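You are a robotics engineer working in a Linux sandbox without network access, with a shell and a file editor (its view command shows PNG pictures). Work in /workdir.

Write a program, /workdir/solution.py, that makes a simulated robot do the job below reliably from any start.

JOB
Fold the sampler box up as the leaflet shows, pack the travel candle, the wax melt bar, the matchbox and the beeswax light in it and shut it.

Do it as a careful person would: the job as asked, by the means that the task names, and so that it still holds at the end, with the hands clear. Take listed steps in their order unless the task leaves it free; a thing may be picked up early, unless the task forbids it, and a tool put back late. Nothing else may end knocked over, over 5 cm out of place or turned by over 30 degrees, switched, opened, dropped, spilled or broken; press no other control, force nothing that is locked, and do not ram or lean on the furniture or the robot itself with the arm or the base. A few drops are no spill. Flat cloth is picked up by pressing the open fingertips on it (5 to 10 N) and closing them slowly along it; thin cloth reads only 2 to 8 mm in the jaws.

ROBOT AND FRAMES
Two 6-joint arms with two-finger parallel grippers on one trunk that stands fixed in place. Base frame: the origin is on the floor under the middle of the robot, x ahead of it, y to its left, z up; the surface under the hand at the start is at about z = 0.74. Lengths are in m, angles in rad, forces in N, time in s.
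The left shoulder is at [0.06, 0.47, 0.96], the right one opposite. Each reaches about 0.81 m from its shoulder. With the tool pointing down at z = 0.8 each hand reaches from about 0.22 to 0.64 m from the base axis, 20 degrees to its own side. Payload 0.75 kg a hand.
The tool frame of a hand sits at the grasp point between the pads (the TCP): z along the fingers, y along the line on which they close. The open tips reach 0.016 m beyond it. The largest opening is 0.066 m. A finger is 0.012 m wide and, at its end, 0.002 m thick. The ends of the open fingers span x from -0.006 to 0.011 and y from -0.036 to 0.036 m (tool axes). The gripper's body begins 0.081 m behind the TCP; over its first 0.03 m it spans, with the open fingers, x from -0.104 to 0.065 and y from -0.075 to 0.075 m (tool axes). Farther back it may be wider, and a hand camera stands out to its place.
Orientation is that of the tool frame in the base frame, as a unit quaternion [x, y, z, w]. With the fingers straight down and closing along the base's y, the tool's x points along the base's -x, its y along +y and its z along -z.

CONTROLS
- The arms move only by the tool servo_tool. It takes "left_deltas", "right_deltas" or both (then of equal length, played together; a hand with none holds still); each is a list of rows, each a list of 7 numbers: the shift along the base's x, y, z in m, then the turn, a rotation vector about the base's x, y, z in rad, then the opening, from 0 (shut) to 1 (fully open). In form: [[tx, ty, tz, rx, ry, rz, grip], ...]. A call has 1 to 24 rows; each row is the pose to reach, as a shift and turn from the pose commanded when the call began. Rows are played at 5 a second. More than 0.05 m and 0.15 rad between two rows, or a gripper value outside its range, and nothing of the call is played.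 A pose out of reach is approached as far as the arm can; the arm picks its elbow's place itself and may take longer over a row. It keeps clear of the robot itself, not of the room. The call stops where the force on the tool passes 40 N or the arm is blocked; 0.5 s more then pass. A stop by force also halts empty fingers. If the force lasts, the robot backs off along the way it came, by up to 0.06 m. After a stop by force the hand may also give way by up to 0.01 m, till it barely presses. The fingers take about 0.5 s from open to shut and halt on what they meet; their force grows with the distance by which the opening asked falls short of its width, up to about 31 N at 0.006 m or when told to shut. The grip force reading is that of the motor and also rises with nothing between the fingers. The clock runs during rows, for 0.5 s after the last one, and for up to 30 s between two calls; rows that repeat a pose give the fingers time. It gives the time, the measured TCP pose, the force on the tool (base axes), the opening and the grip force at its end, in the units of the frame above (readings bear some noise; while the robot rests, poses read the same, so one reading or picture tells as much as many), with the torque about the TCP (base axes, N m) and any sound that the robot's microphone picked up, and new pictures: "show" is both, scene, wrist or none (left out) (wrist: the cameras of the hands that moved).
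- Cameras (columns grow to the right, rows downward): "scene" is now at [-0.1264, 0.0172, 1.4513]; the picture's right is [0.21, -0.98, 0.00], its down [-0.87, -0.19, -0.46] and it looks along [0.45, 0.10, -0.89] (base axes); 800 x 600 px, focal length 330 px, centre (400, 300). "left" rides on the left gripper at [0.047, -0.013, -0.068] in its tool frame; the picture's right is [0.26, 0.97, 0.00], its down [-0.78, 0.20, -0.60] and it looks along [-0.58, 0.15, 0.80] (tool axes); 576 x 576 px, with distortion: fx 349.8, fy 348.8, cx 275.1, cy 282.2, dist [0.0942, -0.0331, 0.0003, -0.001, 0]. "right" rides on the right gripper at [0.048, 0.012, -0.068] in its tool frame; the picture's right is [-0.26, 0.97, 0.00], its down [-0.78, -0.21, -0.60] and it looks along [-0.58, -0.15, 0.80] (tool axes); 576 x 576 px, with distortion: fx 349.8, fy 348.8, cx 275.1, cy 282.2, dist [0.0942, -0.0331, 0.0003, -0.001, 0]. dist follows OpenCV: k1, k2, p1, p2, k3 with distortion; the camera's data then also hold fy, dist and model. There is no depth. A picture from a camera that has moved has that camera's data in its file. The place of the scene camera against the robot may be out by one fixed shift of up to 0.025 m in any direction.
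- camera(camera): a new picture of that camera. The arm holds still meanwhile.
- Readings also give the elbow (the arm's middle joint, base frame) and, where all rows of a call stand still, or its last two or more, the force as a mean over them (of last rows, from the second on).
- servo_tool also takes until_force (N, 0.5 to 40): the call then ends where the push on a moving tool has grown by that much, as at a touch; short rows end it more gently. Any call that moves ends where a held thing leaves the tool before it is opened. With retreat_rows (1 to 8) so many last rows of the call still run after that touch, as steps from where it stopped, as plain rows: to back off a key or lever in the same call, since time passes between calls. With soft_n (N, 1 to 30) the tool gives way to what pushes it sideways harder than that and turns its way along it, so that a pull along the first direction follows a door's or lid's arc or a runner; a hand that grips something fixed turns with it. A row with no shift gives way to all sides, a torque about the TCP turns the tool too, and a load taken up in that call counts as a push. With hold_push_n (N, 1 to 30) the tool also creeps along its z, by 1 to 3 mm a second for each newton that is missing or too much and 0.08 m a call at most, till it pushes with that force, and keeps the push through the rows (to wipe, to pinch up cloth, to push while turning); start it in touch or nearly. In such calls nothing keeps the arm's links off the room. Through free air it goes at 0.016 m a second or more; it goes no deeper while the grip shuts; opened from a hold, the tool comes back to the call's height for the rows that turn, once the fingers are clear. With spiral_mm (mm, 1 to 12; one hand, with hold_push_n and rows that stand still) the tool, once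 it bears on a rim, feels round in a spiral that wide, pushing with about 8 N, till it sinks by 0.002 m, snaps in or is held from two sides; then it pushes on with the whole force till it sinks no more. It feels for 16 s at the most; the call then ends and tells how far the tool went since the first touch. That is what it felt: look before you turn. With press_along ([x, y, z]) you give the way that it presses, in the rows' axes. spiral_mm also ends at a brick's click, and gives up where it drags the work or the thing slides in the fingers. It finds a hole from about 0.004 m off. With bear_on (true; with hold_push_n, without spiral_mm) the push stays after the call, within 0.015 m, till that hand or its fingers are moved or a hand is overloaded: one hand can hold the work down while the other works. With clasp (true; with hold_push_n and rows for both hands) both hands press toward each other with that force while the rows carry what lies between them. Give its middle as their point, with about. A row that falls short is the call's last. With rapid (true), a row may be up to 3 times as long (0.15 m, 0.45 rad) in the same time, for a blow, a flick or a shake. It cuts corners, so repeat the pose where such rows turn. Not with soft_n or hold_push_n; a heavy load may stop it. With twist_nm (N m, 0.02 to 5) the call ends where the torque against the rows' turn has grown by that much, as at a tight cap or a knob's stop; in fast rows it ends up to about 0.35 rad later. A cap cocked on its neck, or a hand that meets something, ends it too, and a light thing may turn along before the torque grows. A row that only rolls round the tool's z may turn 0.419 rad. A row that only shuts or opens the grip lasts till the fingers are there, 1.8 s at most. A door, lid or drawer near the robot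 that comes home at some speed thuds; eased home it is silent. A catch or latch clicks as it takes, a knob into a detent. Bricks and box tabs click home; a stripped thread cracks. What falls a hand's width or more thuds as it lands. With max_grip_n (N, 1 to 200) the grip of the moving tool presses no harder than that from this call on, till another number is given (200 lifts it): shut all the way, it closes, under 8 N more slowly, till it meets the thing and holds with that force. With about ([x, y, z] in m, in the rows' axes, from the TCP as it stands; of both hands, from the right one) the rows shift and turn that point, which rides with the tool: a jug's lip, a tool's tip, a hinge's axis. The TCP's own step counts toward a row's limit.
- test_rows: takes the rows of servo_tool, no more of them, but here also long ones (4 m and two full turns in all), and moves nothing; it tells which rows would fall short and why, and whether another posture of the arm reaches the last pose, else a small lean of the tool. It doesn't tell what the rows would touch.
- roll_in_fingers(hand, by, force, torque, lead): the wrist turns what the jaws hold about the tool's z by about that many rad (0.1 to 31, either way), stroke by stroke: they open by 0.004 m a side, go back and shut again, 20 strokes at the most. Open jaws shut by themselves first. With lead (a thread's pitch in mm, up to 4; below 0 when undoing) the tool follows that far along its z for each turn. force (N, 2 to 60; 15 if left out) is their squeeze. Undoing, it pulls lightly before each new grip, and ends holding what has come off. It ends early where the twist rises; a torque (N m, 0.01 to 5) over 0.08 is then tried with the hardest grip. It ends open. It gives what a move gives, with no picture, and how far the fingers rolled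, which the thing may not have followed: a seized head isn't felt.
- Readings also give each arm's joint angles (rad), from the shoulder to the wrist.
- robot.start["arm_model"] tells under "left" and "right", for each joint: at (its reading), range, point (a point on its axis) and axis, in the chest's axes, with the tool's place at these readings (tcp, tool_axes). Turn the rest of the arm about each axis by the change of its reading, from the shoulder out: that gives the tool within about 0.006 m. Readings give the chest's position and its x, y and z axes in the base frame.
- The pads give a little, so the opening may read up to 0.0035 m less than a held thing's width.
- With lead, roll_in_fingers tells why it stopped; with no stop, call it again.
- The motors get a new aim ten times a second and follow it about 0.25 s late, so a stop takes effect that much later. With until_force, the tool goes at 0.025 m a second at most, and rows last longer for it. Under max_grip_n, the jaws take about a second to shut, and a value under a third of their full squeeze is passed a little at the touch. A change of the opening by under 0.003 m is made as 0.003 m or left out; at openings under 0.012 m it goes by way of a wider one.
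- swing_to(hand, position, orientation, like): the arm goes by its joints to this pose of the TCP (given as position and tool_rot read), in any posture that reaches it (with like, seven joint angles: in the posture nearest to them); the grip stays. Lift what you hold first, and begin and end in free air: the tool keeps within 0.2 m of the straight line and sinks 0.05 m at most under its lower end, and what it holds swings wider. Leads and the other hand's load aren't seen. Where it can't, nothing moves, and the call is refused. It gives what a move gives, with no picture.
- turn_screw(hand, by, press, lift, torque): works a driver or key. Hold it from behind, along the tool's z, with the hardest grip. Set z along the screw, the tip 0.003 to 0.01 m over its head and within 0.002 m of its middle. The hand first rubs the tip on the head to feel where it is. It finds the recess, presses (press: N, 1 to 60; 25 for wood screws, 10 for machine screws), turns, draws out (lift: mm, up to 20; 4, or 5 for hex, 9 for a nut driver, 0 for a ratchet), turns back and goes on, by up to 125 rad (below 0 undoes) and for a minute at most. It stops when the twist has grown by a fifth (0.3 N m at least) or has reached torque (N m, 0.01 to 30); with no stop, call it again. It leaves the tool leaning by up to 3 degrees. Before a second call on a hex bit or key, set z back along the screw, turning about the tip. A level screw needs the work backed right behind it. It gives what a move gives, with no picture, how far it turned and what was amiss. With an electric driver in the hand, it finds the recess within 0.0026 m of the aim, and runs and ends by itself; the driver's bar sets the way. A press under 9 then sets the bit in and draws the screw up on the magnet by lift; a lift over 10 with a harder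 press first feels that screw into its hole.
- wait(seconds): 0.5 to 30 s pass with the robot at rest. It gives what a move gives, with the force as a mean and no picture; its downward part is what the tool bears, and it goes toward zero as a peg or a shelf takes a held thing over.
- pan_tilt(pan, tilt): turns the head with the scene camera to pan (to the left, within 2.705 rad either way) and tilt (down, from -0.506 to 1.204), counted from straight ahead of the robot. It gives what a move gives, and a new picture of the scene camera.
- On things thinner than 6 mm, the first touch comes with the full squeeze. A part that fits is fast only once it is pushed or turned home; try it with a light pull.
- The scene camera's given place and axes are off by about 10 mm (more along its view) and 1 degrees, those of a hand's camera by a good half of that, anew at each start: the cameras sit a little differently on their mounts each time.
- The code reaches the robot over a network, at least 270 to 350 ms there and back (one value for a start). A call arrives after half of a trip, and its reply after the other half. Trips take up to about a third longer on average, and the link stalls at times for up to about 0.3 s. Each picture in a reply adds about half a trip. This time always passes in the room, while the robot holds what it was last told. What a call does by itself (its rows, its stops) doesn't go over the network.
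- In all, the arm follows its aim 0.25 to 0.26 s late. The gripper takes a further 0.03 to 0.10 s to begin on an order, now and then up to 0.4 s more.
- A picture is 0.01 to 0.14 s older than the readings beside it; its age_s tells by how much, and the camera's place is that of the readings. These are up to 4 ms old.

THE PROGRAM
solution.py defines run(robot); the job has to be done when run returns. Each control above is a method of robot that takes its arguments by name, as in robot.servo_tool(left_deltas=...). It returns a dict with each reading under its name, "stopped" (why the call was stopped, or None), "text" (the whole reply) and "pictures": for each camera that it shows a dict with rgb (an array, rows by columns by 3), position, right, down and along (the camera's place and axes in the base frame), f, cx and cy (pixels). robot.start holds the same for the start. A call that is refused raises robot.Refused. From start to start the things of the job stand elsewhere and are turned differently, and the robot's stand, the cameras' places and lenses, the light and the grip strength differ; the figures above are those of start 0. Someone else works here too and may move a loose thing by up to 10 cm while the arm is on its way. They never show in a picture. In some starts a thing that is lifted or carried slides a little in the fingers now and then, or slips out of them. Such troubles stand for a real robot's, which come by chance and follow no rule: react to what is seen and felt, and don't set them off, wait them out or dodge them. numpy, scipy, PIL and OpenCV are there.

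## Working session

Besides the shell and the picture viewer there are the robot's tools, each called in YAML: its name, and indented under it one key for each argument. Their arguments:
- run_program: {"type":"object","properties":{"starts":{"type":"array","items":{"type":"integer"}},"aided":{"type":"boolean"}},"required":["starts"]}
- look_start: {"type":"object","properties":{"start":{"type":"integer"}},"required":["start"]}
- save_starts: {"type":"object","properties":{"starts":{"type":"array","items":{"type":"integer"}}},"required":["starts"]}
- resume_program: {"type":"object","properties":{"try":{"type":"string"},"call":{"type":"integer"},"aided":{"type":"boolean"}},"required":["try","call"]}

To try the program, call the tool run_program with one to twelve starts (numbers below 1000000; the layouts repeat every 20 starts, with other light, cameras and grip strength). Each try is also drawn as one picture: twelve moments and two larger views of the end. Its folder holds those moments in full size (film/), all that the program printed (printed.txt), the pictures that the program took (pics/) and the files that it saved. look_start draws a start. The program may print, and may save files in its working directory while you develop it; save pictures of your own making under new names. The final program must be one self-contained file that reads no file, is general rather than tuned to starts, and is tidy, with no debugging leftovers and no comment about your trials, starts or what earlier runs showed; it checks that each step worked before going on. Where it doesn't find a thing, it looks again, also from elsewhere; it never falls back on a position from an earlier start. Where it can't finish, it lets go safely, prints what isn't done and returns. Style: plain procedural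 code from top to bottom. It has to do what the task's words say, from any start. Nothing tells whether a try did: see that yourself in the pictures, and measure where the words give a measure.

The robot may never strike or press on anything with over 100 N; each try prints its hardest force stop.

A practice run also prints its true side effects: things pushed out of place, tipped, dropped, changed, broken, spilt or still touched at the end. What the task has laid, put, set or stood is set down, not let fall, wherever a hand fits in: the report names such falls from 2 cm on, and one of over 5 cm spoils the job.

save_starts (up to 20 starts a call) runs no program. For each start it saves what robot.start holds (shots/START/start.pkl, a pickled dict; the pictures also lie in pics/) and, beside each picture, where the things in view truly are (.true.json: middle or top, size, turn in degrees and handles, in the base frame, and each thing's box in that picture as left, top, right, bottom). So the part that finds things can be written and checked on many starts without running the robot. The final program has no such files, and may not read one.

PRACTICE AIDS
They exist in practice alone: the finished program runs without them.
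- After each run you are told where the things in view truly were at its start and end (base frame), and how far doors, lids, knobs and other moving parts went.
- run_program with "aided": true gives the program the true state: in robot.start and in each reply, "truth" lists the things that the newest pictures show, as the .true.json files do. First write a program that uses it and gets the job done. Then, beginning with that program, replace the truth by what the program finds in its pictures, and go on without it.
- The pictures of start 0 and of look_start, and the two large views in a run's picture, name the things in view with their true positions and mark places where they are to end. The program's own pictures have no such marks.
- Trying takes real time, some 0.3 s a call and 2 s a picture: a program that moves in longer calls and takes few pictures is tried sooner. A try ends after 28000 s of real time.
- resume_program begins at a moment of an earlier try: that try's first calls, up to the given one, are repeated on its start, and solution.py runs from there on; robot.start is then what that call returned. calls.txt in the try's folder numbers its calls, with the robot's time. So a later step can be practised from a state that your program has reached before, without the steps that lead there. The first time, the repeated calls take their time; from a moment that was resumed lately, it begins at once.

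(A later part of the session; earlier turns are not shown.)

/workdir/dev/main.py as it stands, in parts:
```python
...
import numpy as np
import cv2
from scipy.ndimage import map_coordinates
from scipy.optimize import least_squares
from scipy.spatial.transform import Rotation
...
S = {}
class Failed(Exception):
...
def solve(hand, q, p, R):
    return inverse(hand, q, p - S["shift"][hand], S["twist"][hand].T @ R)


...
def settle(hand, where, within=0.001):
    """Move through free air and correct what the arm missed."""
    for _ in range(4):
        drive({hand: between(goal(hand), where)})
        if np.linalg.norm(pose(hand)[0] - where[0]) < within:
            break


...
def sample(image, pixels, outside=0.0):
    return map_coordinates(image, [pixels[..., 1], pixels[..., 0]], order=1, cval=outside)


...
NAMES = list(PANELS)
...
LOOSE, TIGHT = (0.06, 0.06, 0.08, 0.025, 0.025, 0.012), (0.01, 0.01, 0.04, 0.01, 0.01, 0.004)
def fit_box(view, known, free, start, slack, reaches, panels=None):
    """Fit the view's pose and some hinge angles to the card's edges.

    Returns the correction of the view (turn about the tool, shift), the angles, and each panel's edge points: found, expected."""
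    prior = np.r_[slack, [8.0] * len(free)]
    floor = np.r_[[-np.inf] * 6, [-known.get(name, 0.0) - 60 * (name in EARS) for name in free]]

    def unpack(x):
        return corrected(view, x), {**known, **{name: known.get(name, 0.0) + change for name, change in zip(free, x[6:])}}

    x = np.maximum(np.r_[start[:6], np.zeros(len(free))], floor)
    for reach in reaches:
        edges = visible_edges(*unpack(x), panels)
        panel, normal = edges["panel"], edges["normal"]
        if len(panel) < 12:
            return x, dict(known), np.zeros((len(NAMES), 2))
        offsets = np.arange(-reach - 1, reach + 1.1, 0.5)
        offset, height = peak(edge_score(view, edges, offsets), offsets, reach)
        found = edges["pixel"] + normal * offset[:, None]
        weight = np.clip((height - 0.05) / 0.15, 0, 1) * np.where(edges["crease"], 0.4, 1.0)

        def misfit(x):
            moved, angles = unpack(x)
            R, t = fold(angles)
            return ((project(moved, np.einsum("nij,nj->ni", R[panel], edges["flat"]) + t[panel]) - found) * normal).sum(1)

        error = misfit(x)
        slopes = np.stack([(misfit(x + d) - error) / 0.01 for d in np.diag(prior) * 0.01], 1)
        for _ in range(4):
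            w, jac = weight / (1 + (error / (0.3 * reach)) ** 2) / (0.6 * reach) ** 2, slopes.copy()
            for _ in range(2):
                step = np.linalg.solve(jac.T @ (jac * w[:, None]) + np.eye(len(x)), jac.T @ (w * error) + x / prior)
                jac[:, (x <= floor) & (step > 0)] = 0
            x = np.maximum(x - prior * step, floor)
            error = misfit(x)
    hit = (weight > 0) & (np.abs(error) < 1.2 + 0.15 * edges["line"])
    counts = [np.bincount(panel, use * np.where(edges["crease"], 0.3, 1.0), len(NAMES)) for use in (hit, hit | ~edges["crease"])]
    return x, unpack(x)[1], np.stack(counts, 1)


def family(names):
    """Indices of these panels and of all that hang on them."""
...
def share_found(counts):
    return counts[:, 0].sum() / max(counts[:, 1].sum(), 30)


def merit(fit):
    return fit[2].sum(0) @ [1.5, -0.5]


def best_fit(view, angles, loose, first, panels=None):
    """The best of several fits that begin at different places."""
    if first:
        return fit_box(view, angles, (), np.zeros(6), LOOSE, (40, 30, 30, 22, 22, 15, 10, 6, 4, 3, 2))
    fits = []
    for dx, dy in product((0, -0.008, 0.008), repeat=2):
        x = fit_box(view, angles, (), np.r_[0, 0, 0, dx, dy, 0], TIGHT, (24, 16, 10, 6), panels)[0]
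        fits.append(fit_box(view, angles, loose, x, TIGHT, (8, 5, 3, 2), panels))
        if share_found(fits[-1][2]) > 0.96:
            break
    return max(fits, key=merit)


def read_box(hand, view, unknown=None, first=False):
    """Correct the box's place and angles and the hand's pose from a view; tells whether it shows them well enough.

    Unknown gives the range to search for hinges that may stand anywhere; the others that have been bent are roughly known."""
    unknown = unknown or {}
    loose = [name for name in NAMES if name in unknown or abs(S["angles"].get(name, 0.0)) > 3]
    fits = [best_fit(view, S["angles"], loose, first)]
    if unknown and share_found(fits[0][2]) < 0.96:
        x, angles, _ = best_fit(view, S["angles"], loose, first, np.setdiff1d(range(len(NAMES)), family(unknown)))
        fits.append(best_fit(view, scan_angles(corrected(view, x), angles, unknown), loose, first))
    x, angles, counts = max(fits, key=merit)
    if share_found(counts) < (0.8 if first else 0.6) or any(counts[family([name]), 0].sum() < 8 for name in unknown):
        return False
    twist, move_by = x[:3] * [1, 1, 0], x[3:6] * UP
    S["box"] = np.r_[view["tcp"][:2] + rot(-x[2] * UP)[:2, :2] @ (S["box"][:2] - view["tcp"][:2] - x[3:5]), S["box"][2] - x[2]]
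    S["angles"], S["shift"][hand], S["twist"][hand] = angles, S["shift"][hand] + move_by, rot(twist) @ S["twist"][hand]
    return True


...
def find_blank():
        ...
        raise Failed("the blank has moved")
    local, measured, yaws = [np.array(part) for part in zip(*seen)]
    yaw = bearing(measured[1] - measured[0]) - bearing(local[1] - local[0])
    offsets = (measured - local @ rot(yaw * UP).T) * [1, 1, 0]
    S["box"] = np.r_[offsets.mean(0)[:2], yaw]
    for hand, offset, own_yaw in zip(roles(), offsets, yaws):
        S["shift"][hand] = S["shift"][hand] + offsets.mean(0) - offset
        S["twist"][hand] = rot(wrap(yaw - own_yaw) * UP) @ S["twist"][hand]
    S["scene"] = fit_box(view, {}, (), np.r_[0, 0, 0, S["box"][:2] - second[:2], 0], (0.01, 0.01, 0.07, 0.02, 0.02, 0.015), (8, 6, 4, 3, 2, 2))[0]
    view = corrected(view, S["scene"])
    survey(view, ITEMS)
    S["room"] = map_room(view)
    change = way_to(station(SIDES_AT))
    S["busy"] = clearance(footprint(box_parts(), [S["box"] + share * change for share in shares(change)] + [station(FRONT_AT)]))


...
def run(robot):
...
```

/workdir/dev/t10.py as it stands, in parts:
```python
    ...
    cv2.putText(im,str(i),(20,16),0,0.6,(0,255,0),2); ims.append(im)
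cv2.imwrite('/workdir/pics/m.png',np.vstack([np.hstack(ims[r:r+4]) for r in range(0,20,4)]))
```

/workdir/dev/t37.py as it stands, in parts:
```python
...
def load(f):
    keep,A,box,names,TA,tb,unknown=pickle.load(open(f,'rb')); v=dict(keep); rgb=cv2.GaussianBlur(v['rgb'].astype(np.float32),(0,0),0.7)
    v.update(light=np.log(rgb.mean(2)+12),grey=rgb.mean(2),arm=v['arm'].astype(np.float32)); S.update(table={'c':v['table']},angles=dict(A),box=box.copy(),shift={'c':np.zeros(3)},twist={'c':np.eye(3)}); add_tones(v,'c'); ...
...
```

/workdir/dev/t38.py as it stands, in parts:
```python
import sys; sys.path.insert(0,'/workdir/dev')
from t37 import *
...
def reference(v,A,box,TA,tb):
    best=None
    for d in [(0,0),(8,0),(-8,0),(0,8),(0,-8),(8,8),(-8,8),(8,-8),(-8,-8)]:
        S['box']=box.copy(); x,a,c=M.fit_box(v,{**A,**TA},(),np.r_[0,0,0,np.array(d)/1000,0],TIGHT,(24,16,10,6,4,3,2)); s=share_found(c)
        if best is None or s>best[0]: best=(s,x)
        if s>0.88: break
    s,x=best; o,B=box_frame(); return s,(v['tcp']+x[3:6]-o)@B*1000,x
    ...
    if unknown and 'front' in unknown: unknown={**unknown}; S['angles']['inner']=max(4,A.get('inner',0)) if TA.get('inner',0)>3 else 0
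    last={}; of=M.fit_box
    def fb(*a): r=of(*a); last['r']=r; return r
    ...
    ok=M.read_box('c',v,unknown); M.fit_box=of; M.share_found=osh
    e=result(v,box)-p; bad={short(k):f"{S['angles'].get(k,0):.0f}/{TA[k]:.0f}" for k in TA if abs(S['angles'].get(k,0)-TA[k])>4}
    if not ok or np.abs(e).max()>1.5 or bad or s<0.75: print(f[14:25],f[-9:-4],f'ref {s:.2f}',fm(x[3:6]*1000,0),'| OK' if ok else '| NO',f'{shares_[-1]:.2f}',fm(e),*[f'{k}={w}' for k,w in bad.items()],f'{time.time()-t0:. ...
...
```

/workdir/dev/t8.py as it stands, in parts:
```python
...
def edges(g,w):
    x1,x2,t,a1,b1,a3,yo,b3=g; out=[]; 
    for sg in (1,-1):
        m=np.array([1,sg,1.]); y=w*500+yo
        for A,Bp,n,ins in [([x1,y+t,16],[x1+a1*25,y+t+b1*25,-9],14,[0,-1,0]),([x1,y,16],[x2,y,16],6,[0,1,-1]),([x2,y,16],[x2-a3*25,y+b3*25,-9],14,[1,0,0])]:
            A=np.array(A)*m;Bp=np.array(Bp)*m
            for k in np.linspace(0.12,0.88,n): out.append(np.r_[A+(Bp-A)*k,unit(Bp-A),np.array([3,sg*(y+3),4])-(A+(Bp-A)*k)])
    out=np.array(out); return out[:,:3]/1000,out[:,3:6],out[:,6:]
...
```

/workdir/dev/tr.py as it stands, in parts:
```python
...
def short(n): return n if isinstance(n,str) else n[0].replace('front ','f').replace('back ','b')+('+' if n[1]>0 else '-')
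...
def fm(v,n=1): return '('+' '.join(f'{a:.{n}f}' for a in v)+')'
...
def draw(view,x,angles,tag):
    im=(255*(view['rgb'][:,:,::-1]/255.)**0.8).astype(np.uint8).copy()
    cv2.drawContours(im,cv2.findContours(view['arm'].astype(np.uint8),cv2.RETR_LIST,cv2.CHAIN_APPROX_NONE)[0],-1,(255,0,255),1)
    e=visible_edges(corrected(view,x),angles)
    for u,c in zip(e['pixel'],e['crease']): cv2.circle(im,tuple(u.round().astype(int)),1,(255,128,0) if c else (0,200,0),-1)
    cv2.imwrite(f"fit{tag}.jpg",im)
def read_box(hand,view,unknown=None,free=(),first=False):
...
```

```bash
cd /workdir; cat > dev/t39.py <<'E'
import sys; sys.path.insert(0,'/workdir/dev')
from t38 import *
import tr,os
os.chdir('/tmp'); ims=[]
for f in sys.argv[1:]:
    r,c=f.split(':'); f=glob.glob(f'/workdir/runs/{r}/views/{c}*')[0]
    v,A,box,TA,tb,unknown=load(f); fits=[]; om=M.merit
    def mer(fit): fits.append(fit); return om(fit)
    M.merit=mer; M.read_box('c',v,unknown); M.merit=om; x,a,cn=max(fits,key=om); S['box']=box
    print(f[-9:],fm(x[:3]*57.3),fm(x[3:6]*1000),{short(k):(round(float(a.get(k,0))),TA.get(k),cn[NAMES.index(k)].round().tolist()) for k in NAMES if cn[NAMES.index(k),1]>0})
    tr.draw(v,x,a,'a'); ims.append(cv2.imread('fita.jpg'))
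    s,p,x=reference(v,A,box,TA,tb); tr.draw(v,x,{**A,**TA},'a'); ims.append(cv2.imread('fita.jpg'))
cv2.imwrite('/workdir/pics/m.png',np.hstack([np.vstack(ims[k:k+2]) for k in range(0,len(ims),2)]))
E
python dev/t39.py 093_start18:0253 093_start4:0333 093_start4:0335
```

```text
0253l.pkl (0.8 -0.1 -0.2) (0.3 0.0 0.9) {'bottom': (0, None, [18.0, 23.0]), 'front': (0, 0.1, [23.0, 32.0]), 'top': (0, -0.1, [3.0, 4.0]), 'inner': (0, 0.1, [86.0, 86.0]), 'side+': (70, 83.9, [1.0, 1.0]), 'fear+': (77, 81.6, [39.0, 50.0]), 'side-': (71, 83.7, [11.0, 12.0]), 'fear-': (87, None, [27.0, 39.0])}
0333l.pkl (-0.5 -0.4 2.8) (0.9 -17.5 1.8) {'bottom': (0, None, [12.0, 23.0]), 'side+': (89, 85.6, [1.0, 1.0]), 'fear+': (76, 83.4, [7.0, 42.0]), 'side-': (85, 82.6, [18.0, 35.0]), 'fear-': (80, 86.8, [25.0, 52.0])}
0335l.pkl (0.0 0.1 1.5) (-11.4 -15.8 1.5) {'bottom': (0, None, [38.0, 41.0]), 'front': (48, 49.5, [27.0, 32.0]), 'top': (51, None, [6.0, 8.0]), 'inner': (0, 15.1, [61.0, 69.0]), 'side+': (85, 85.6, [18.0, 22.0]), 'fear+': (83, 83.4, [41.0, 55.0]), 'side-': (83, 82.2, [28.0, 29.0]), 'fear-': (85, 86.8, [17.0, 31.0])}
```

View /workdir/pics/m.png

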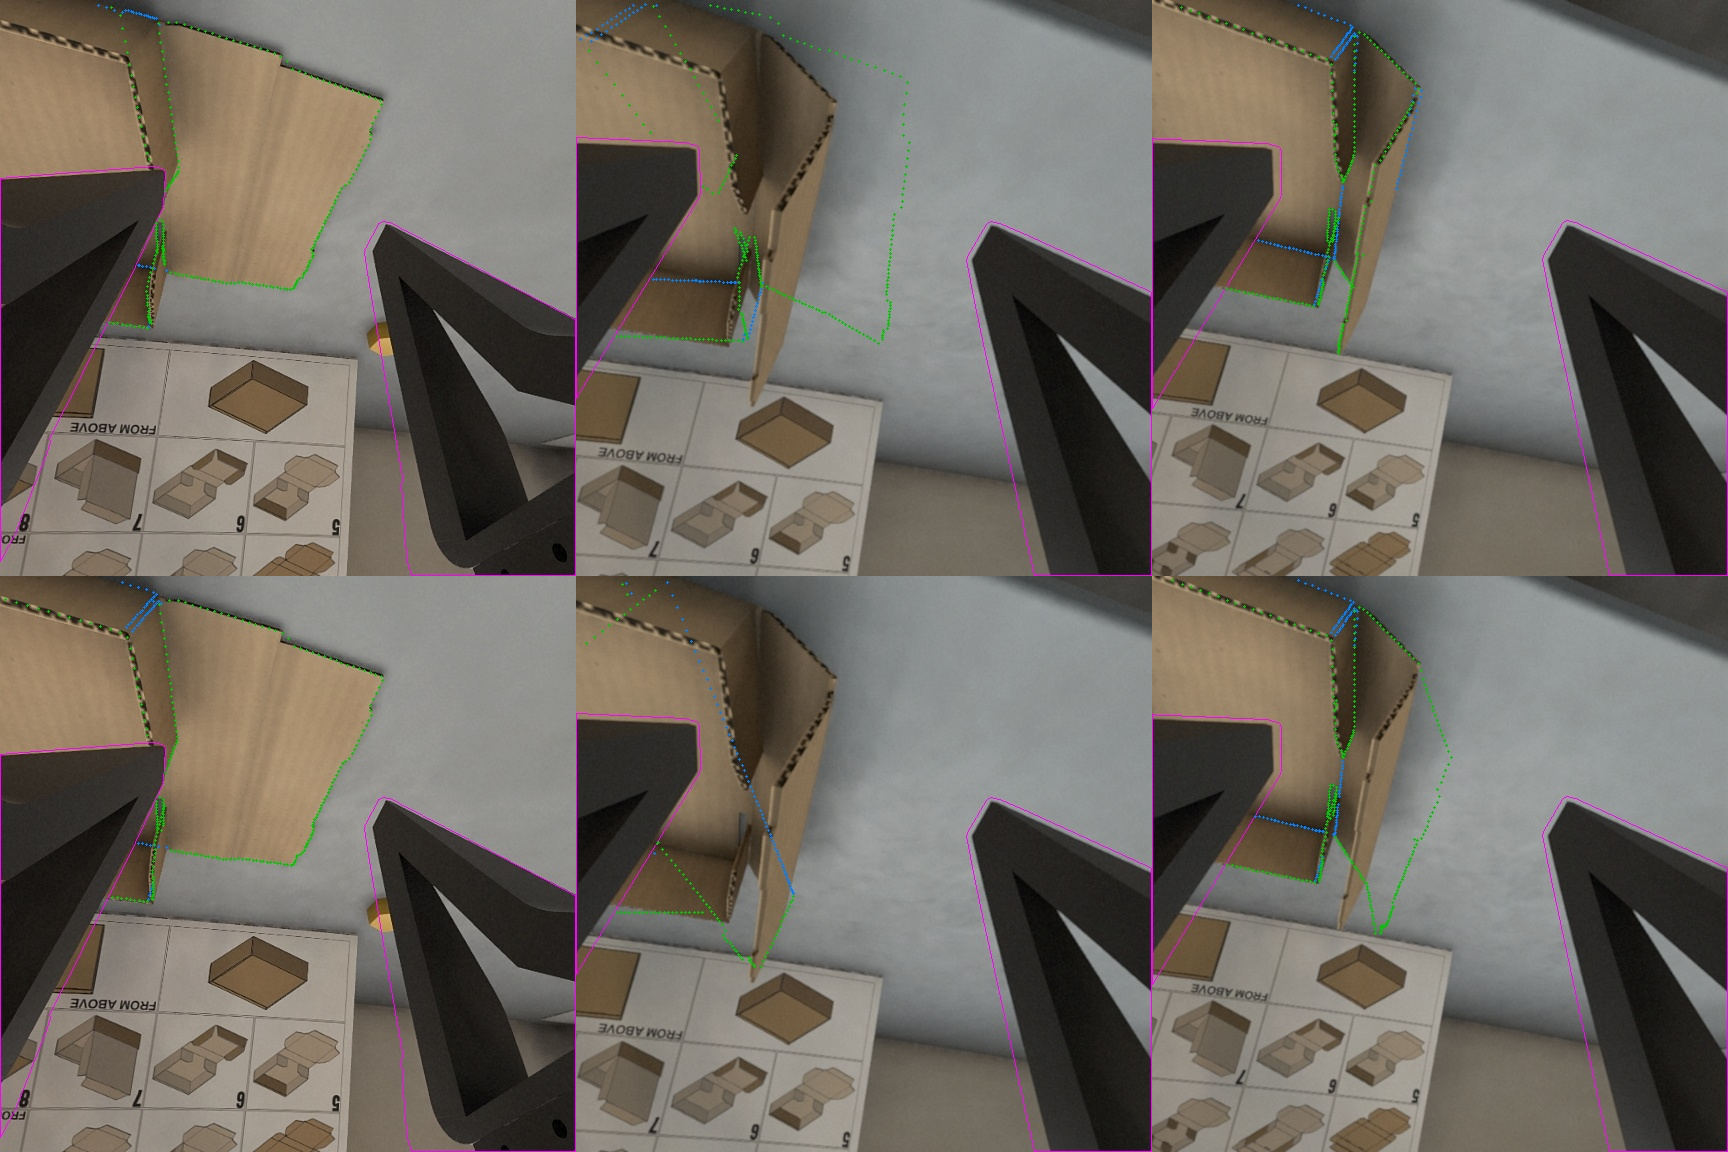

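```bash
cd /workdir; python - <<'E'
s=open('dev/main.py').read()
s=s.replace("prior = np.r_[slack, [8.0] * len(free)]","prior = np.r_[slack, [1.5] * len(free)]")
s=s.replace("return fit[2].sum(0) @ [1.5, -0.5]","return fit[2].sum(0) @ [1.5, -0.5] - 0.1 * (fit[0][6:] ** 2).sum()")
s=s.replace("product((0, -0.008, 0.008), repeat=2)","product((0, -0.01, 0.01), repeat=2)")
open('dev/main.py','w').write(s)
s=open('/workdir/dev/t38.py').read()
s=s.replace("    last={};","""    for k in ('front','top','inner'):
        if TA.get('front',9)<1 and TA.get('top',9)<1: S['angles'][k]=0.
    last={};""")
s=s.replace("if abs(S['angles'].get(k,0)-TA[k])>4}","if abs(S['angles'].get(k,0)-TA[k])>4 and (abs(S['angles'].get(k,0)-A.get(k,0))>1 or k in (unknown or {}))}")
open('/workdir/dev/t38.py','w').write(s)
E
cd /tmp; (python /workdir/dev/t38.py 093_start18 > /tmp/a.txt &  python /workdir/dev/t38.py 093_start4 093_start1 > /tmp/b.txt; wait); cat /tmp/a.txt /tmp/b.txt
```

```text
093_start18 0068l ref 0.92 (-1 -1 -1) | OK 0.99 (-1.1 4.8 -0.4) 3.4s
093_start18 0096r ref 0.98 (-3 -2 -1) | OK 0.98 (0.3 0.3 2.0) 2.2s
093_start18 0106r ref 0.87 (0 1 -1) | OK 0.65 (-8.8 -7.0 -5.4) side+=91/84 3.6s
093_start18 0179l ref 0.71 (-1 0 1) | OK 0.81 (0.1 -0.3 -0.9) 5.8s
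093_start18 0195l ref 0.68 (4 -2 3) | OK 0.81 (-0.1 -0.2 -0.1) 1.8s
093_start18 0232r ref 0.96 (14 -6 8) | OK 0.97 (-0.5 -0.7 -1.6) 1.1s
093_start18 0305r ref 0.79 (3 1 14) | OK 0.84 (-0.2 3.3 -0.3) 2.2s
093_start18 0309r ref 0.97 (12 -12 7) | OK 0.97 (-0.8 -1.3 -2.2) 1.2s
093_start18 0321l ref 0.90 (0 -4 3) | OK 0.84 (-0.2 -1.9 -0.9) 6.3s
093_start18 0328l ref 0.90 (-1 -4 2) | OK 0.84 (-0.1 -2.0 -1.2) 5.9s
093_start18 0335l ref 0.89 (-1 -4 3) | OK 0.87 (-0.3 -1.6 -1.0) 6.1s
093_start18 0356l ref 0.91 (-1 -2 2) | OK 0.86 (-0.2 -1.7 -1.1) 6.5s
093_start18 0363l ref 0.88 (-1 -6 3) | OK 0.88 (-0.2 -1.8 -1.0) 6.4s
093_start1/ 0162l ref 0.97 (-10 -6 0) | OK 0.96 (0.1 -1.7 0.3) 2.0s
093_start1/ 0186l ref 0.96 (1 2 -1) | OK 0.96 (0.0 3.6 -4.4) 0.9s
093_start4/ 0135r ref 0.88 (1 -1 -1) | OK 0.88 (-3.8 -1.5 -0.3) 3.8s
093_start4/ 0151r ref 0.96 (-0 5 3) | OK 0.95 (0.4 1.6 -2.6) 0.9s
093_start4/ 0208l ref 0.85 (-1 -2 1) | OK 0.86 (-0.3 -1.7 -0.3) 7.1s
093_start4/ 0225l ref 0.69 (-10 -6 -3) | OK 0.76 (-0.5 -2.5 0.1) 2.1s
093_start4/ 0302l ref 0.94 (1 -1 5) | OK 0.91 (-0.1 -0.5 -0.1) top=0/5 6.1s
093_start4/ 0323r ref 0.77 (3 -3 -4) | OK 0.75 (-0.6 -3.7 0.6) front=32/50 2.4s
093_start4/ 0333l ref 0.40 (5 -8 3) | NO 0.35 (1.8 -9.2 -2.7) front=25/50 top=7/37 inner=4/15 6.0s
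093_start4/ 0335l ref 0.56 (-11 -16 2) | OK 0.81 (0.6 0.0 -0.8) front=45/50 inner=3/15 7.7s
```

```bash
cd /workdir; python - <<'E'
s=open('dev/main.py').read()
s=s.replace("prior = np.r_[slack, [1.5] * len(free)]","prior = np.r_[slack, list(free.values())]")
s=s.replace('''    """Fit the view's pose and some hinge angles to the card's edges.

    Returns the correction of the view (turn about the tool, shift), the angles, and each panel's edge points: found, expected."""''','''    """Fit the view's pose and some hinge angles (free gives how far each may be out) to the card's edges.

    Returns the view's correction (turn about the tool, shift), the angles, each panel's edge points (found, expected) and a merit."""''')
s=s.replace("return x, dict(known), np.zeros((len(NAMES), 2))","return x, dict(known), np.zeros((len(NAMES), 2)), -np.inf")
s=s.replace("""    counts = [np.bincount(panel, use * np.where(edges["crease"], 0.3, 1.0), len(NAMES)) for use in (hit, hit | ~edges["crease"])]
    return x, unpack(x)[1], np.stack(counts, 1)""","""    counts = np.stack([np.bincount(panel, use * np.where(edges["crease"], 0.3, 1.0), len(NAMES)) for use in (hit, hit | ~edges["crease"])], 1)
    return x, unpack(x)[1], counts, counts.sum(0) @ [1.5, -0.5] - 0.25 * ((x / prior)[6:] ** 2).sum()""")
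s=s.replace("    return fit[2].sum(0) @ [1.5, -0.5] - 0.1 * (fit[0][6:] ** 2).sum()","    return fit[3]")
s=s.replace("fit_box(view, angles, (), ","fit_box(view, angles, {}, ").replace("fit_box(view, {}, (), ","fit_box(view, {}, {}, ")
s=s.replace("loose = [name for name in NAMES if name in unknown or abs(S[\"angles\"].get(name, 0.0)) > 3]","loose = {name: 8.0 if name in unknown else 1.5 for name in NAMES if name in unknown or abs(S[\"angles\"].get(name, 0.0)) > 3}")
s=s.replace("x, angles, _ = best_fit(view, S[\"angles\"], loose, first, np.setdiff1d(range(len(NAMES)), family(unknown)))","x, angles = best_fit(view, S[\"angles\"], loose, first, np.setdiff1d(range(len(NAMES)), family(unknown)))[:2]")
s=s.replace("x, angles, counts = max(fits, key=merit)","x, angles, counts, _ = max(fits, key=merit)")
open('dev/main.py','w').write(s)
E
sed -i 's/x,a,c=M.fit_box(v,{\*\*A,\*\*TA},()/x,a,c,_=M.fit_box(v,{**A,**TA},{}/' dev/t38.py; sed -i 's/x,a,cn=max/x,a,cn,_=max/' dev/t39.py
cd /tmp; (python /workdir/dev/t38.py 093_start18 > /tmp/a.txt &  python /workdir/dev/t38.py 093_start4 093_start1 > /tmp/b.txt; wait); cat /tmp/a.txt /tmp/b.txt
```

```text
093_start18 0068l ref 0.92 (-1 -1 -1) | OK 0.99 (-0.8 4.9 -0.6) 3.6s
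093_start18 0096r ref 0.98 (-3 -2 -1) | OK 0.98 (0.4 0.3 2.1) 2.4s
093_start18 0106r ref 0.87 (0 1 -1) | OK 0.84 (-0.7 -2.4 -1.3) 3.7s
093_start18 0179l ref 0.71 (-1 0 1) | OK 0.81 (0.1 -0.3 -0.9) 6.3s
093_start18 0195l ref 0.68 (4 -2 3) | OK 0.81 (-0.1 -0.2 -0.1) 2.0s
093_start18 0232r ref 0.96 (14 -6 8) | OK 0.97 (-0.5 -0.7 -1.6) 1.2s
093_start18 0246l ref 0.93 (4 -10 3) | OK 0.84 (-0.1 -2.7 -1.3) 6.7s
093_start18 0253l ref 0.92 (0 -4 1) | OK 0.60 (-0.1 -3.2 -2.5) 6.2s
093_start18 0260l ref 0.92 (1 -6 2) | NO 0.60 (1.2 -6.4 -2.0) 6.4s
093_start18 0270l ref 0.90 (1 -4 2) | NO 0.59 (0.8 -4.0 -1.6) 6.7s
093_start18 0277l ref 0.92 (1 -4 1) | NO 0.57 (1.1 -4.5 -1.1) 6.4s
093_start18 0284l ref 0.92 (1 -5 2) | OK 0.61 (-0.1 -3.8 -3.1) 6.4s
093_start18 0294l ref 0.93 (-0 -5 3) | OK 0.61 (0.0 -4.0 -2.9) 6.4s
093_start18 0305r ref 0.79 (3 1 14) | OK 0.84 (-0.2 3.3 -0.3) 2.4s
093_start18 0309r ref 0.97 (12 -12 7) | OK 0.97 (-0.8 -1.3 -2.2) 1.1s
093_start18 0321l ref 0.90 (0 -4 3) | OK 0.70 (-0.2 -4.6 -3.0) 6.3s
093_start18 0328l ref 0.90 (-1 -4 2) | NO 0.58 (-0.8 -3.5 -2.4) 5.6s
093_start18 0335l ref 0.89 (-1 -4 3) | OK 0.60 (-0.2 -4.0 -3.6) 6.1s
093_start18 0342l ref 0.91 (-0 -4 3) | OK 0.67 (-0.3 -4.2 -2.8) 6.1s
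093_start18 0356l ref 0.91 (-1 -2 2) | OK 0.83 (-0.4 -2.4 -1.2) 5.7s
093_start18 0363l ref 0.88 (-1 -6 3) | OK 0.89 (-0.1 -1.8 -1.1) 6.2s
093_start1/ 0186l ref 0.96 (1 2 -1) | OK 0.96 (0.0 3.6 -4.4) 0.9s
093_start4/ 0135r ref 0.88 (1 -1 -1) | OK 0.86 (-2.0 -2.1 -0.8) 3.7s
093_start4/ 0144r ref 0.86 (-1 -2 1) | OK 0.87 (0.3 -1.8 -1.1) 3.6s
093_start4/ 0151r ref 0.96 (-0 5 3) | OK 0.95 (0.4 1.6 -2.6) 1.1s
093_start4/ 0208l ref 0.85 (-1 -2 1) | OK 0.87 (-0.3 -1.7 -0.3) 7.6s
093_start4/ 0225l ref 0.69 (-10 -6 -3) | OK 0.76 (-0.5 -2.5 0.1) 2.1s
093_start4/ 0323r ref 0.77 (3 -3 -4) | OK 0.75 (-0.6 -3.7 0.6) front=32/50 2.5s
093_start4/ 0333l ref 0.40 (5 -8 3) | NO 0.36 (1.8 -9.2 -2.7) front=25/50 top=7/37 inner=4/15 5.9s
093_start4/ 0335l ref 0.56 (-11 -16 2) | OK 0.81 (0.7 0.2 -1.3) inner=4/15 6.7s
```

```bash
cd /workdir; python - <<'E'
s=open('dev/main.py').read()
s=s.replace("""            for _ in range(2):
                step = np.linalg.solve(jac.T @ (jac * w[:, None]) + np.eye(len(x)), jac.T @ (w * error) + x / prior)
                jac[:, (x <= floor) & (step > 0)] = 0
""","""            for _ in range(4):
                step = np.linalg.solve(jac.T @ (jac * w[:, None]) + np.eye(len(x)), jac.T @ (w * error) + x / prior)
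                jac[:, (x <= floor + 0.2) & (x - prior * step < floor)] = 0
""")
open('dev/main.py','w').write(s)
E
cd /tmp; (python /workdir/dev/t38.py 093_start18 > /tmp/a.txt &  python /workdir/dev/t38.py 093_start4 093_start1 > /tmp/b.txt; wait); cat /tmp/a.txt /tmp/b.txt
```

```text
093_start18 0068l ref 0.92 (-1 -1 -1) | OK 0.99 (-0.8 4.9 -0.6) 3.7s
093_start18 0096r ref 0.98 (-3 -2 -1) | OK 0.98 (0.4 0.3 2.1) 2.4s
093_start18 0106r ref 0.87 (0 1 -1) | OK 0.84 (-0.7 -2.4 -1.3) 4.1s
093_start18 0179l ref 0.71 (-1 0 1) | OK 0.81 (0.1 -0.3 -0.9) 6.2s
093_start18 0195l ref 0.68 (4 -2 3) | OK 0.81 (-0.1 -0.2 -0.1) 1.9s
093_start18 0232r ref 0.96 (14 -6 8) | OK 0.97 (-0.5 -0.7 -1.6) 1.2s
093_start18 0305r ref 0.79 (3 1 14) | OK 0.84 (-0.2 3.3 -0.3) 2.1s
093_start18 0309r ref 0.97 (12 -12 7) | OK 0.97 (-0.8 -1.3 -2.2) 1.0s
093_start18 0321l ref 0.90 (0 -4 3) | OK 0.84 (-0.2 -1.9 -0.9) 5.0s
093_start18 0335l ref 0.89 (-1 -4 3) | OK 0.87 (-0.3 -1.6 -1.0) 5.0s
093_start18 0356l ref 0.91 (-1 -2 2) | OK 0.86 (-0.2 -1.7 -1.1) 6.3s
093_start18 0363l ref 0.88 (-1 -6 3) | OK 0.88 (-0.2 -1.8 -1.0) 6.4s
093_start1/ 0186l ref 0.96 (1 2 -1) | OK 0.96 (0.0 3.6 -4.4) 1.0s
093_start4/ 0135r ref 0.88 (1 -1 -1) | OK 0.86 (-2.0 -2.1 -0.8) 3.9s
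093_start4/ 0144r ref 0.86 (-1 -2 1) | OK 0.87 (0.3 -1.8 -1.1) 3.1s
093_start4/ 0151r ref 0.96 (-0 5 3) | OK 0.95 (0.4 1.6 -2.6) 0.9s
093_start4/ 0208l ref 0.85 (-1 -2 1) | OK 0.87 (-0.3 -1.7 -0.3) 6.7s
093_start4/ 0225l ref 0.69 (-10 -6 -3) | OK 0.76 (-0.5 -2.5 0.1) 1.9s
093_start4/ 0323r ref 0.77 (3 -3 -4) | OK 0.75 (-0.6 -3.7 0.6) front=32/50 1.9s
093_start4/ 0333l ref 0.40 (5 -8 3) | NO 0.36 (1.8 -9.2 -2.7) front=25/50 top=7/37 inner=4/15 5.6s
093_start4/ 0335l ref 0.56 (-11 -16 2) | OK 0.81 (0.7 0.2 -1.3) inner=4/15 6.8s
```

```bash
cd /tmp; cat > /tmp/p.py <<'E'
import sys; sys.path.insert(0,'/workdir/dev')
from t38 import *
import cProfile,pstats
def go():
  for c in ('0208','0288','0175'):
    f=glob.glob(f'/workdir/runs/093_start4/views/{c}*')[0]
    v,A,box,TA,tb,unknown=load(f); M.read_box('c',v,unknown)
cProfile.run('go()','/tmp/prof'); pstats.Stats('/tmp/prof').sort_stats('cumtime').print_stats(22)
E
python /tmp/p.py | cut -c1-150 | tail -30
```

```text
         2927001 function calls (2925264 primitive calls) in 17.008 seconds

   Ordered by: cumulative time
   List reduced from 262 to 22 due to restriction <22>

   ncalls  tottime  percall  cumtime  percall filename:lineno(function)
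        1    0.000    0.000   17.008   17.008 {built-in method builtins.exec}
        1    0.001    0.001   17.008   17.008 <string>:1(<module>)
        1    0.001    0.001   17.007   17.007 /tmp/p.py:4(go)
        3    0.000    0.000   16.919    5.640 /workdir/dev/main.py:694(read_box)
        7    0.002    0.000   13.695    1.956 /workdir/dev/main.py:681(best_fit)
      126    0.260    0.002   13.690    0.109 /workdir/dev/main.py:587(fit_box)
     1153    2.414    0.002    9.806    0.009 /workdir/dev/main.py:568(edge_score)
    25366    0.036    0.000    7.356    0.000 /workdir/dev/main.py:281(sample)
    25366    6.622    0.000    6.622    0.000 {built-in method scipy.ndimage._nd_image.geometric_transform}
     1153    0.427    0.000    3.369    0.003 /workdir/dev/main.py:543(visible_edges)
        2    0.000    0.000    3.223    1.611 /workdir/dev/main.py:655(scan_angles)
      649    0.005    0.000    3.212    0.005 /workdir/dev/main.py:661(vote)
      649    0.110    0.000    3.198    0.005 /workdir/dev/main.py:644(agreement)
3461/1754    0.005    0.000    2.849    0.002 {built-in method builtins.sorted}
     6912    0.161    0.000    2.215    0.000 /workdir/dev/main.py:608(misfit)
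     8714    0.931    0.000    1.786    0.000 /workdir/dev/main.py:517(fold)
     1153    0.924    0.001    1.654    0.001 /workdir/dev/main.py:528(hidden)
    20106    0.773    0.000    0.911    0.000 /workdir/dev/main.py:261(project)
   146974    0.084    0.000    0.813    0.000 /workdir/dev/main.py:35(rot)
   146974    0.699    0.000    0.699    0.000 {Rodrigues}
    69660    0.602    0.000    0.602    0.000 {method 'reduce' of 'numpy.ufunc' objects}
```

```bash
cd /workdir; python - <<'E'
s=open('dev/main.py').read()
s=s.replace("from scipy.ndimage import map_coordinates\n","")
s=s.replace("""    return map_coordinates(image, [pixels[..., 1], pixels[..., 0]], order=1, cval=outside)""","""    if not pixels.size:
        return np.zeros(pixels.shape[:-1])
    grid = pixels.reshape(-1, *pixels.shape[-2:]).astype(np.float32)
    return cv2.remap(image, grid, None, cv2.INTER_LINEAR, borderValue=outside).reshape(pixels.shape[:-1])""")
s=s.replace("""    fits = []
    for dx, dy in product((0, -0.01, 0.01), repeat=2):
        x = fit_box(view, angles, {}, np.r_[0, 0, 0, dx, dy, 0], TIGHT, (24, 16, 10, 6), panels)[0]
        fits.append(fit_box(view, angles, loose, x, TIGHT, (8, 5, 3, 2), panels))
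""","""    fits = {}
    for dx, dy in product((0, -0.01, 0.01), repeat=2):
        x = fit_box(view, angles, {}, np.r_[0, 0, 0, dx, dy, 0], TIGHT, (24, 16, 10, 6), panels)[0]
        if all(np.linalg.norm(x[3:] - other) > 0.001 for other in fits):
            fits[tuple(x[3:])] = fit = fit_box(view, angles, loose, x, TIGHT, (8, 5, 3, 2), panels)
""").replace("""        if share_found(fits[-1][2]) > 0.96:
            break
    return max(fits, key=merit)""","""            if share_found(fit[2]) > 0.96:
                break
    return max(fits.values(), key=merit)""")
s=s.replace("import cv2\n","import cv2\n",1)
open('dev/main.py','w').write(s)
E
cd /tmp; python /tmp/p.py | cut -c1-150 | tail -28|head -16;  (python /workdir/dev/t38.py 093_start18 > /tmp/a.txt &  python /workdir/dev/t38.py 093_start4 093_start1 > /tmp/b.txt; wait); cat /tmp/a.txt /tmp/b.txt; python -c "import cv2; print(cv2.getNumThreads())"
```

```text
   Ordered by: cumulative time
   List reduced from 254 to 22 due to restriction <22>

   ncalls  tottime  percall  cumtime  percall filename:lineno(function)
        1    0.000    0.000    7.448    7.448 {built-in method builtins.exec}
        1    0.001    0.001    7.448    7.448 <string>:1(<module>)
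        1    0.000    0.000    7.446    7.446 /tmp/p.py:4(go)
        3    0.000    0.000    7.358    2.453 /workdir/dev/main.py:697(read_box)
        7    0.002    0.000    4.772    0.682 /workdir/dev/main.py:683(best_fit)
       71    0.126    0.002    4.766    0.067 /workdir/dev/main.py:589(fit_box)
      933    1.777    0.002    2.897    0.003 /workdir/dev/main.py:570(edge_score)
        2    0.000    0.000    2.585    1.293 /workdir/dev/main.py:657(scan_angles)
      649    0.005    0.000    2.575    0.004 /workdir/dev/main.py:663(vote)
      649    0.100    0.000    2.563    0.004 /workdir/dev/main.py:646(agreement)
      933    0.288    0.000    2.316    0.002 /workdir/dev/main.py:545(visible_edges)
2801/1094    0.004    0.000    2.279    0.002 {built-in method builtins.sorted}
093_start18 0068l ref 0.92 (-1 -1 -1) | OK 0.99 (-0.8 4.9 -0.6) 1.3s
093_start18 0096r ref 0.98 (-3 -2 -1) | OK 0.98 (0.4 0.3 2.1) 1.4s
093_start18 0106r ref 0.87 (0 1 -1) | OK 0.83 (-0.9 -2.6 -1.4) 2.2s
093_start18 0179l ref 0.71 (-1 0 1) | OK 0.81 (0.1 -0.3 -0.9) 2.5s
093_start18 0195l ref 0.68 (4 -2 3) | OK 0.81 (-0.1 -0.2 -0.1) 0.7s
093_start18 0232r ref 0.96 (14 -6 8) | OK 0.97 (-0.5 -0.7 -1.6) 0.6s
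093_start18 0305r ref 0.79 (3 1 14) | OK 0.84 (-0.2 3.3 -0.3) 0.8s
093_start18 0309r ref 0.97 (12 -12 7) | OK 0.97 (-0.8 -1.3 -2.2) 0.6s
093_start18 0321l ref 0.90 (0 -4 3) | OK 0.85 (-0.2 -1.7 -0.9) 3.4s
093_start18 0335l ref 0.89 (-1 -4 3) | OK 0.85 (-0.3 -1.7 -1.0) 3.5s
093_start18 0356l ref 0.91 (-1 -2 2) | OK 0.85 (-0.3 -1.8 -1.1) 3.2s
093_start18 0363l ref 0.88 (-1 -6 3) | OK 0.87 (-0.2 -1.9 -1.1) 3.3s
093_start1/ 0186l ref 0.96 (1 2 -1) | OK 0.96 (0.0 3.6 -4.4) 0.5s
093_start4/ 0135r ref 0.88 (1 -1 -1) | OK 0.86 (-1.1 -1.9 -0.5) 1.9s
093_start4/ 0144r ref 0.86 (-1 -2 1) | OK 0.86 (0.4 -1.8 -1.1) 1.5s
093_start4/ 0151r ref 0.96 (-0 5 3) | OK 0.95 (0.4 1.6 -2.6) 0.5s
093_start4/ 0208l ref 0.85 (-1 -2 1) | OK 0.86 (-0.3 -1.7 -0.3) 2.7s
093_start4/ 0225l ref 0.69 (-10 -6 -3) | OK 0.76 (-0.5 -2.5 0.1) 0.7s
093_start4/ 0323r ref 0.77 (3 -3 -4) | OK 0.75 (-0.6 -3.7 0.6) front=32/50 1.0s
093_start4/ 0333l ref 0.40 (5 -8 3) | NO 0.34 (1.8 -9.2 -2.7) front=25/50 top=7/37 inner=4/15 4.4s
093_start4/ 0335l ref 0.56 (-11 -16 2) | OK 0.81 (0.8 0.2 -1.3) inner=4/15 4.2s
2
```

```bash
cd /workdir; grep -n "free" dev/main.py | grep -v "^5[89]\|^6[0-2]" ; sed -n 678,720p dev/main.py
```

```text
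247:    """Move through free air and correct what the arm missed."""
785:def look(hand, unknown=None, free=(), first=False):
788:    if read_box(hand, view, unknown, free, first):
791:    if read_box(hand, view, unknown, free, first):
866:    """The way from a panel's hinge to its free edge in the flat blank."""
913:def watch(hand, point, R, unknown=None, free=(), opening=1.0, height=0.11):
918:        if look(hand, unknown, free):
1345:def free_spot(hand, name, nearest, farthest):
1357:    """Stand the held thing on a free spot, turned so that it is easy to take again."""
1360:    p = np.r_[free_spot(hand, name, *((0.55, 0.575) if leaning else (0.28, 0.55))), TABLE + GRASP_Z + 0.012 * abs(R[2, 1])]
1537:    watch(hand, *view, unknown={ear: (-50, 110) for ear in ears}, free=sides)
1542:                watch(hand, *view, unknown={ear: (0, 110)}, free=sides)
1558:        watch(f, *view, unknown={"front": (0, 90), "top": (0, 130)}, free=["inner"])
1639:        watch(b, mm(30 * n, 300, 120), slant(-15 * n, -10, n * X), free=["flap"])

def merit(fit):
    return fit[3]


def best_fit(view, angles, loose, first, panels=None):
    """The best of several fits that begin at different places."""
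    if first:
        return fit_box(view, angles, {}, np.zeros(6), LOOSE, (40, 30, 30, 22, 22, 15, 10, 6, 4, 3, 2))
    fits = {}
    for dx, dy in product((0, -0.01, 0.01), repeat=2):
        x = fit_box(view, angles, {}, np.r_[0, 0, 0, dx, dy, 0], TIGHT, (24, 16, 10, 6), panels)[0]
        if all(np.linalg.norm(x[3:] - other) > 0.001 for other in fits):
            fits[tuple(x[3:])] = fit = fit_box(view, angles, loose, x, TIGHT, (8, 5, 3, 2), panels)
            if share_found(fit[2]) > 0.96:
                break
    return max(fits.values(), key=merit)


def read_box(hand, view, unknown=None, first=False):
    """Correct the box's place and angles and the hand's pose from a view; tells whether it shows them well enough.

    Unknown gives the range to search for hinges that may stand anywhere; the others that have been bent are roughly known."""
    unknown = unknown or {}
    loose = {name: 8.0 if name in unknown else 1.5 for name in NAMES if name in unknown or abs(S["angles"].get(name, 0.0)) > 3}
    fits = [best_fit(view, S["angles"], loose, first)]
    if unknown and share_found(fits[0][2]) < 0.96:
        x, angles = best_fit(view, S["angles"], loose, first, np.setdiff1d(range(len(NAMES)), family(unknown)))[:2]
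        fits.append(best_fit(view, scan_angles(corrected(view, x), angles, unknown), loose, first))
    x, angles, counts, _ = max(fits, key=merit)
    if share_found(counts) < (0.8 if first else 0.6) or any(counts[family([name]), 0].sum() < 8 for name in unknown):
        return False
    twist, move_by = x[:3] * [1, 1, 0], x[3:6] * UP
    S["box"] = np.r_[view["tcp"][:2] + rot(-x[2] * UP)[:2, :2] @ (S["box"][:2] - view["tcp"][:2] - x[3:5]), S["box"][2] - x[2]]
    S["angles"], S["shift"][hand], S["twist"][hand] = angles, S["shift"][hand] + move_by, rot(twist) @ S["twist"][hand]
    return True


# ---------------------------------------------------------------- finding things

def ring(corners, radius):
    angles = 2 * np.pi * (np.arange(corners) + 0.5) / corners
    return radius * np.c_[np.cos(angles), np.sin(angles)]
```

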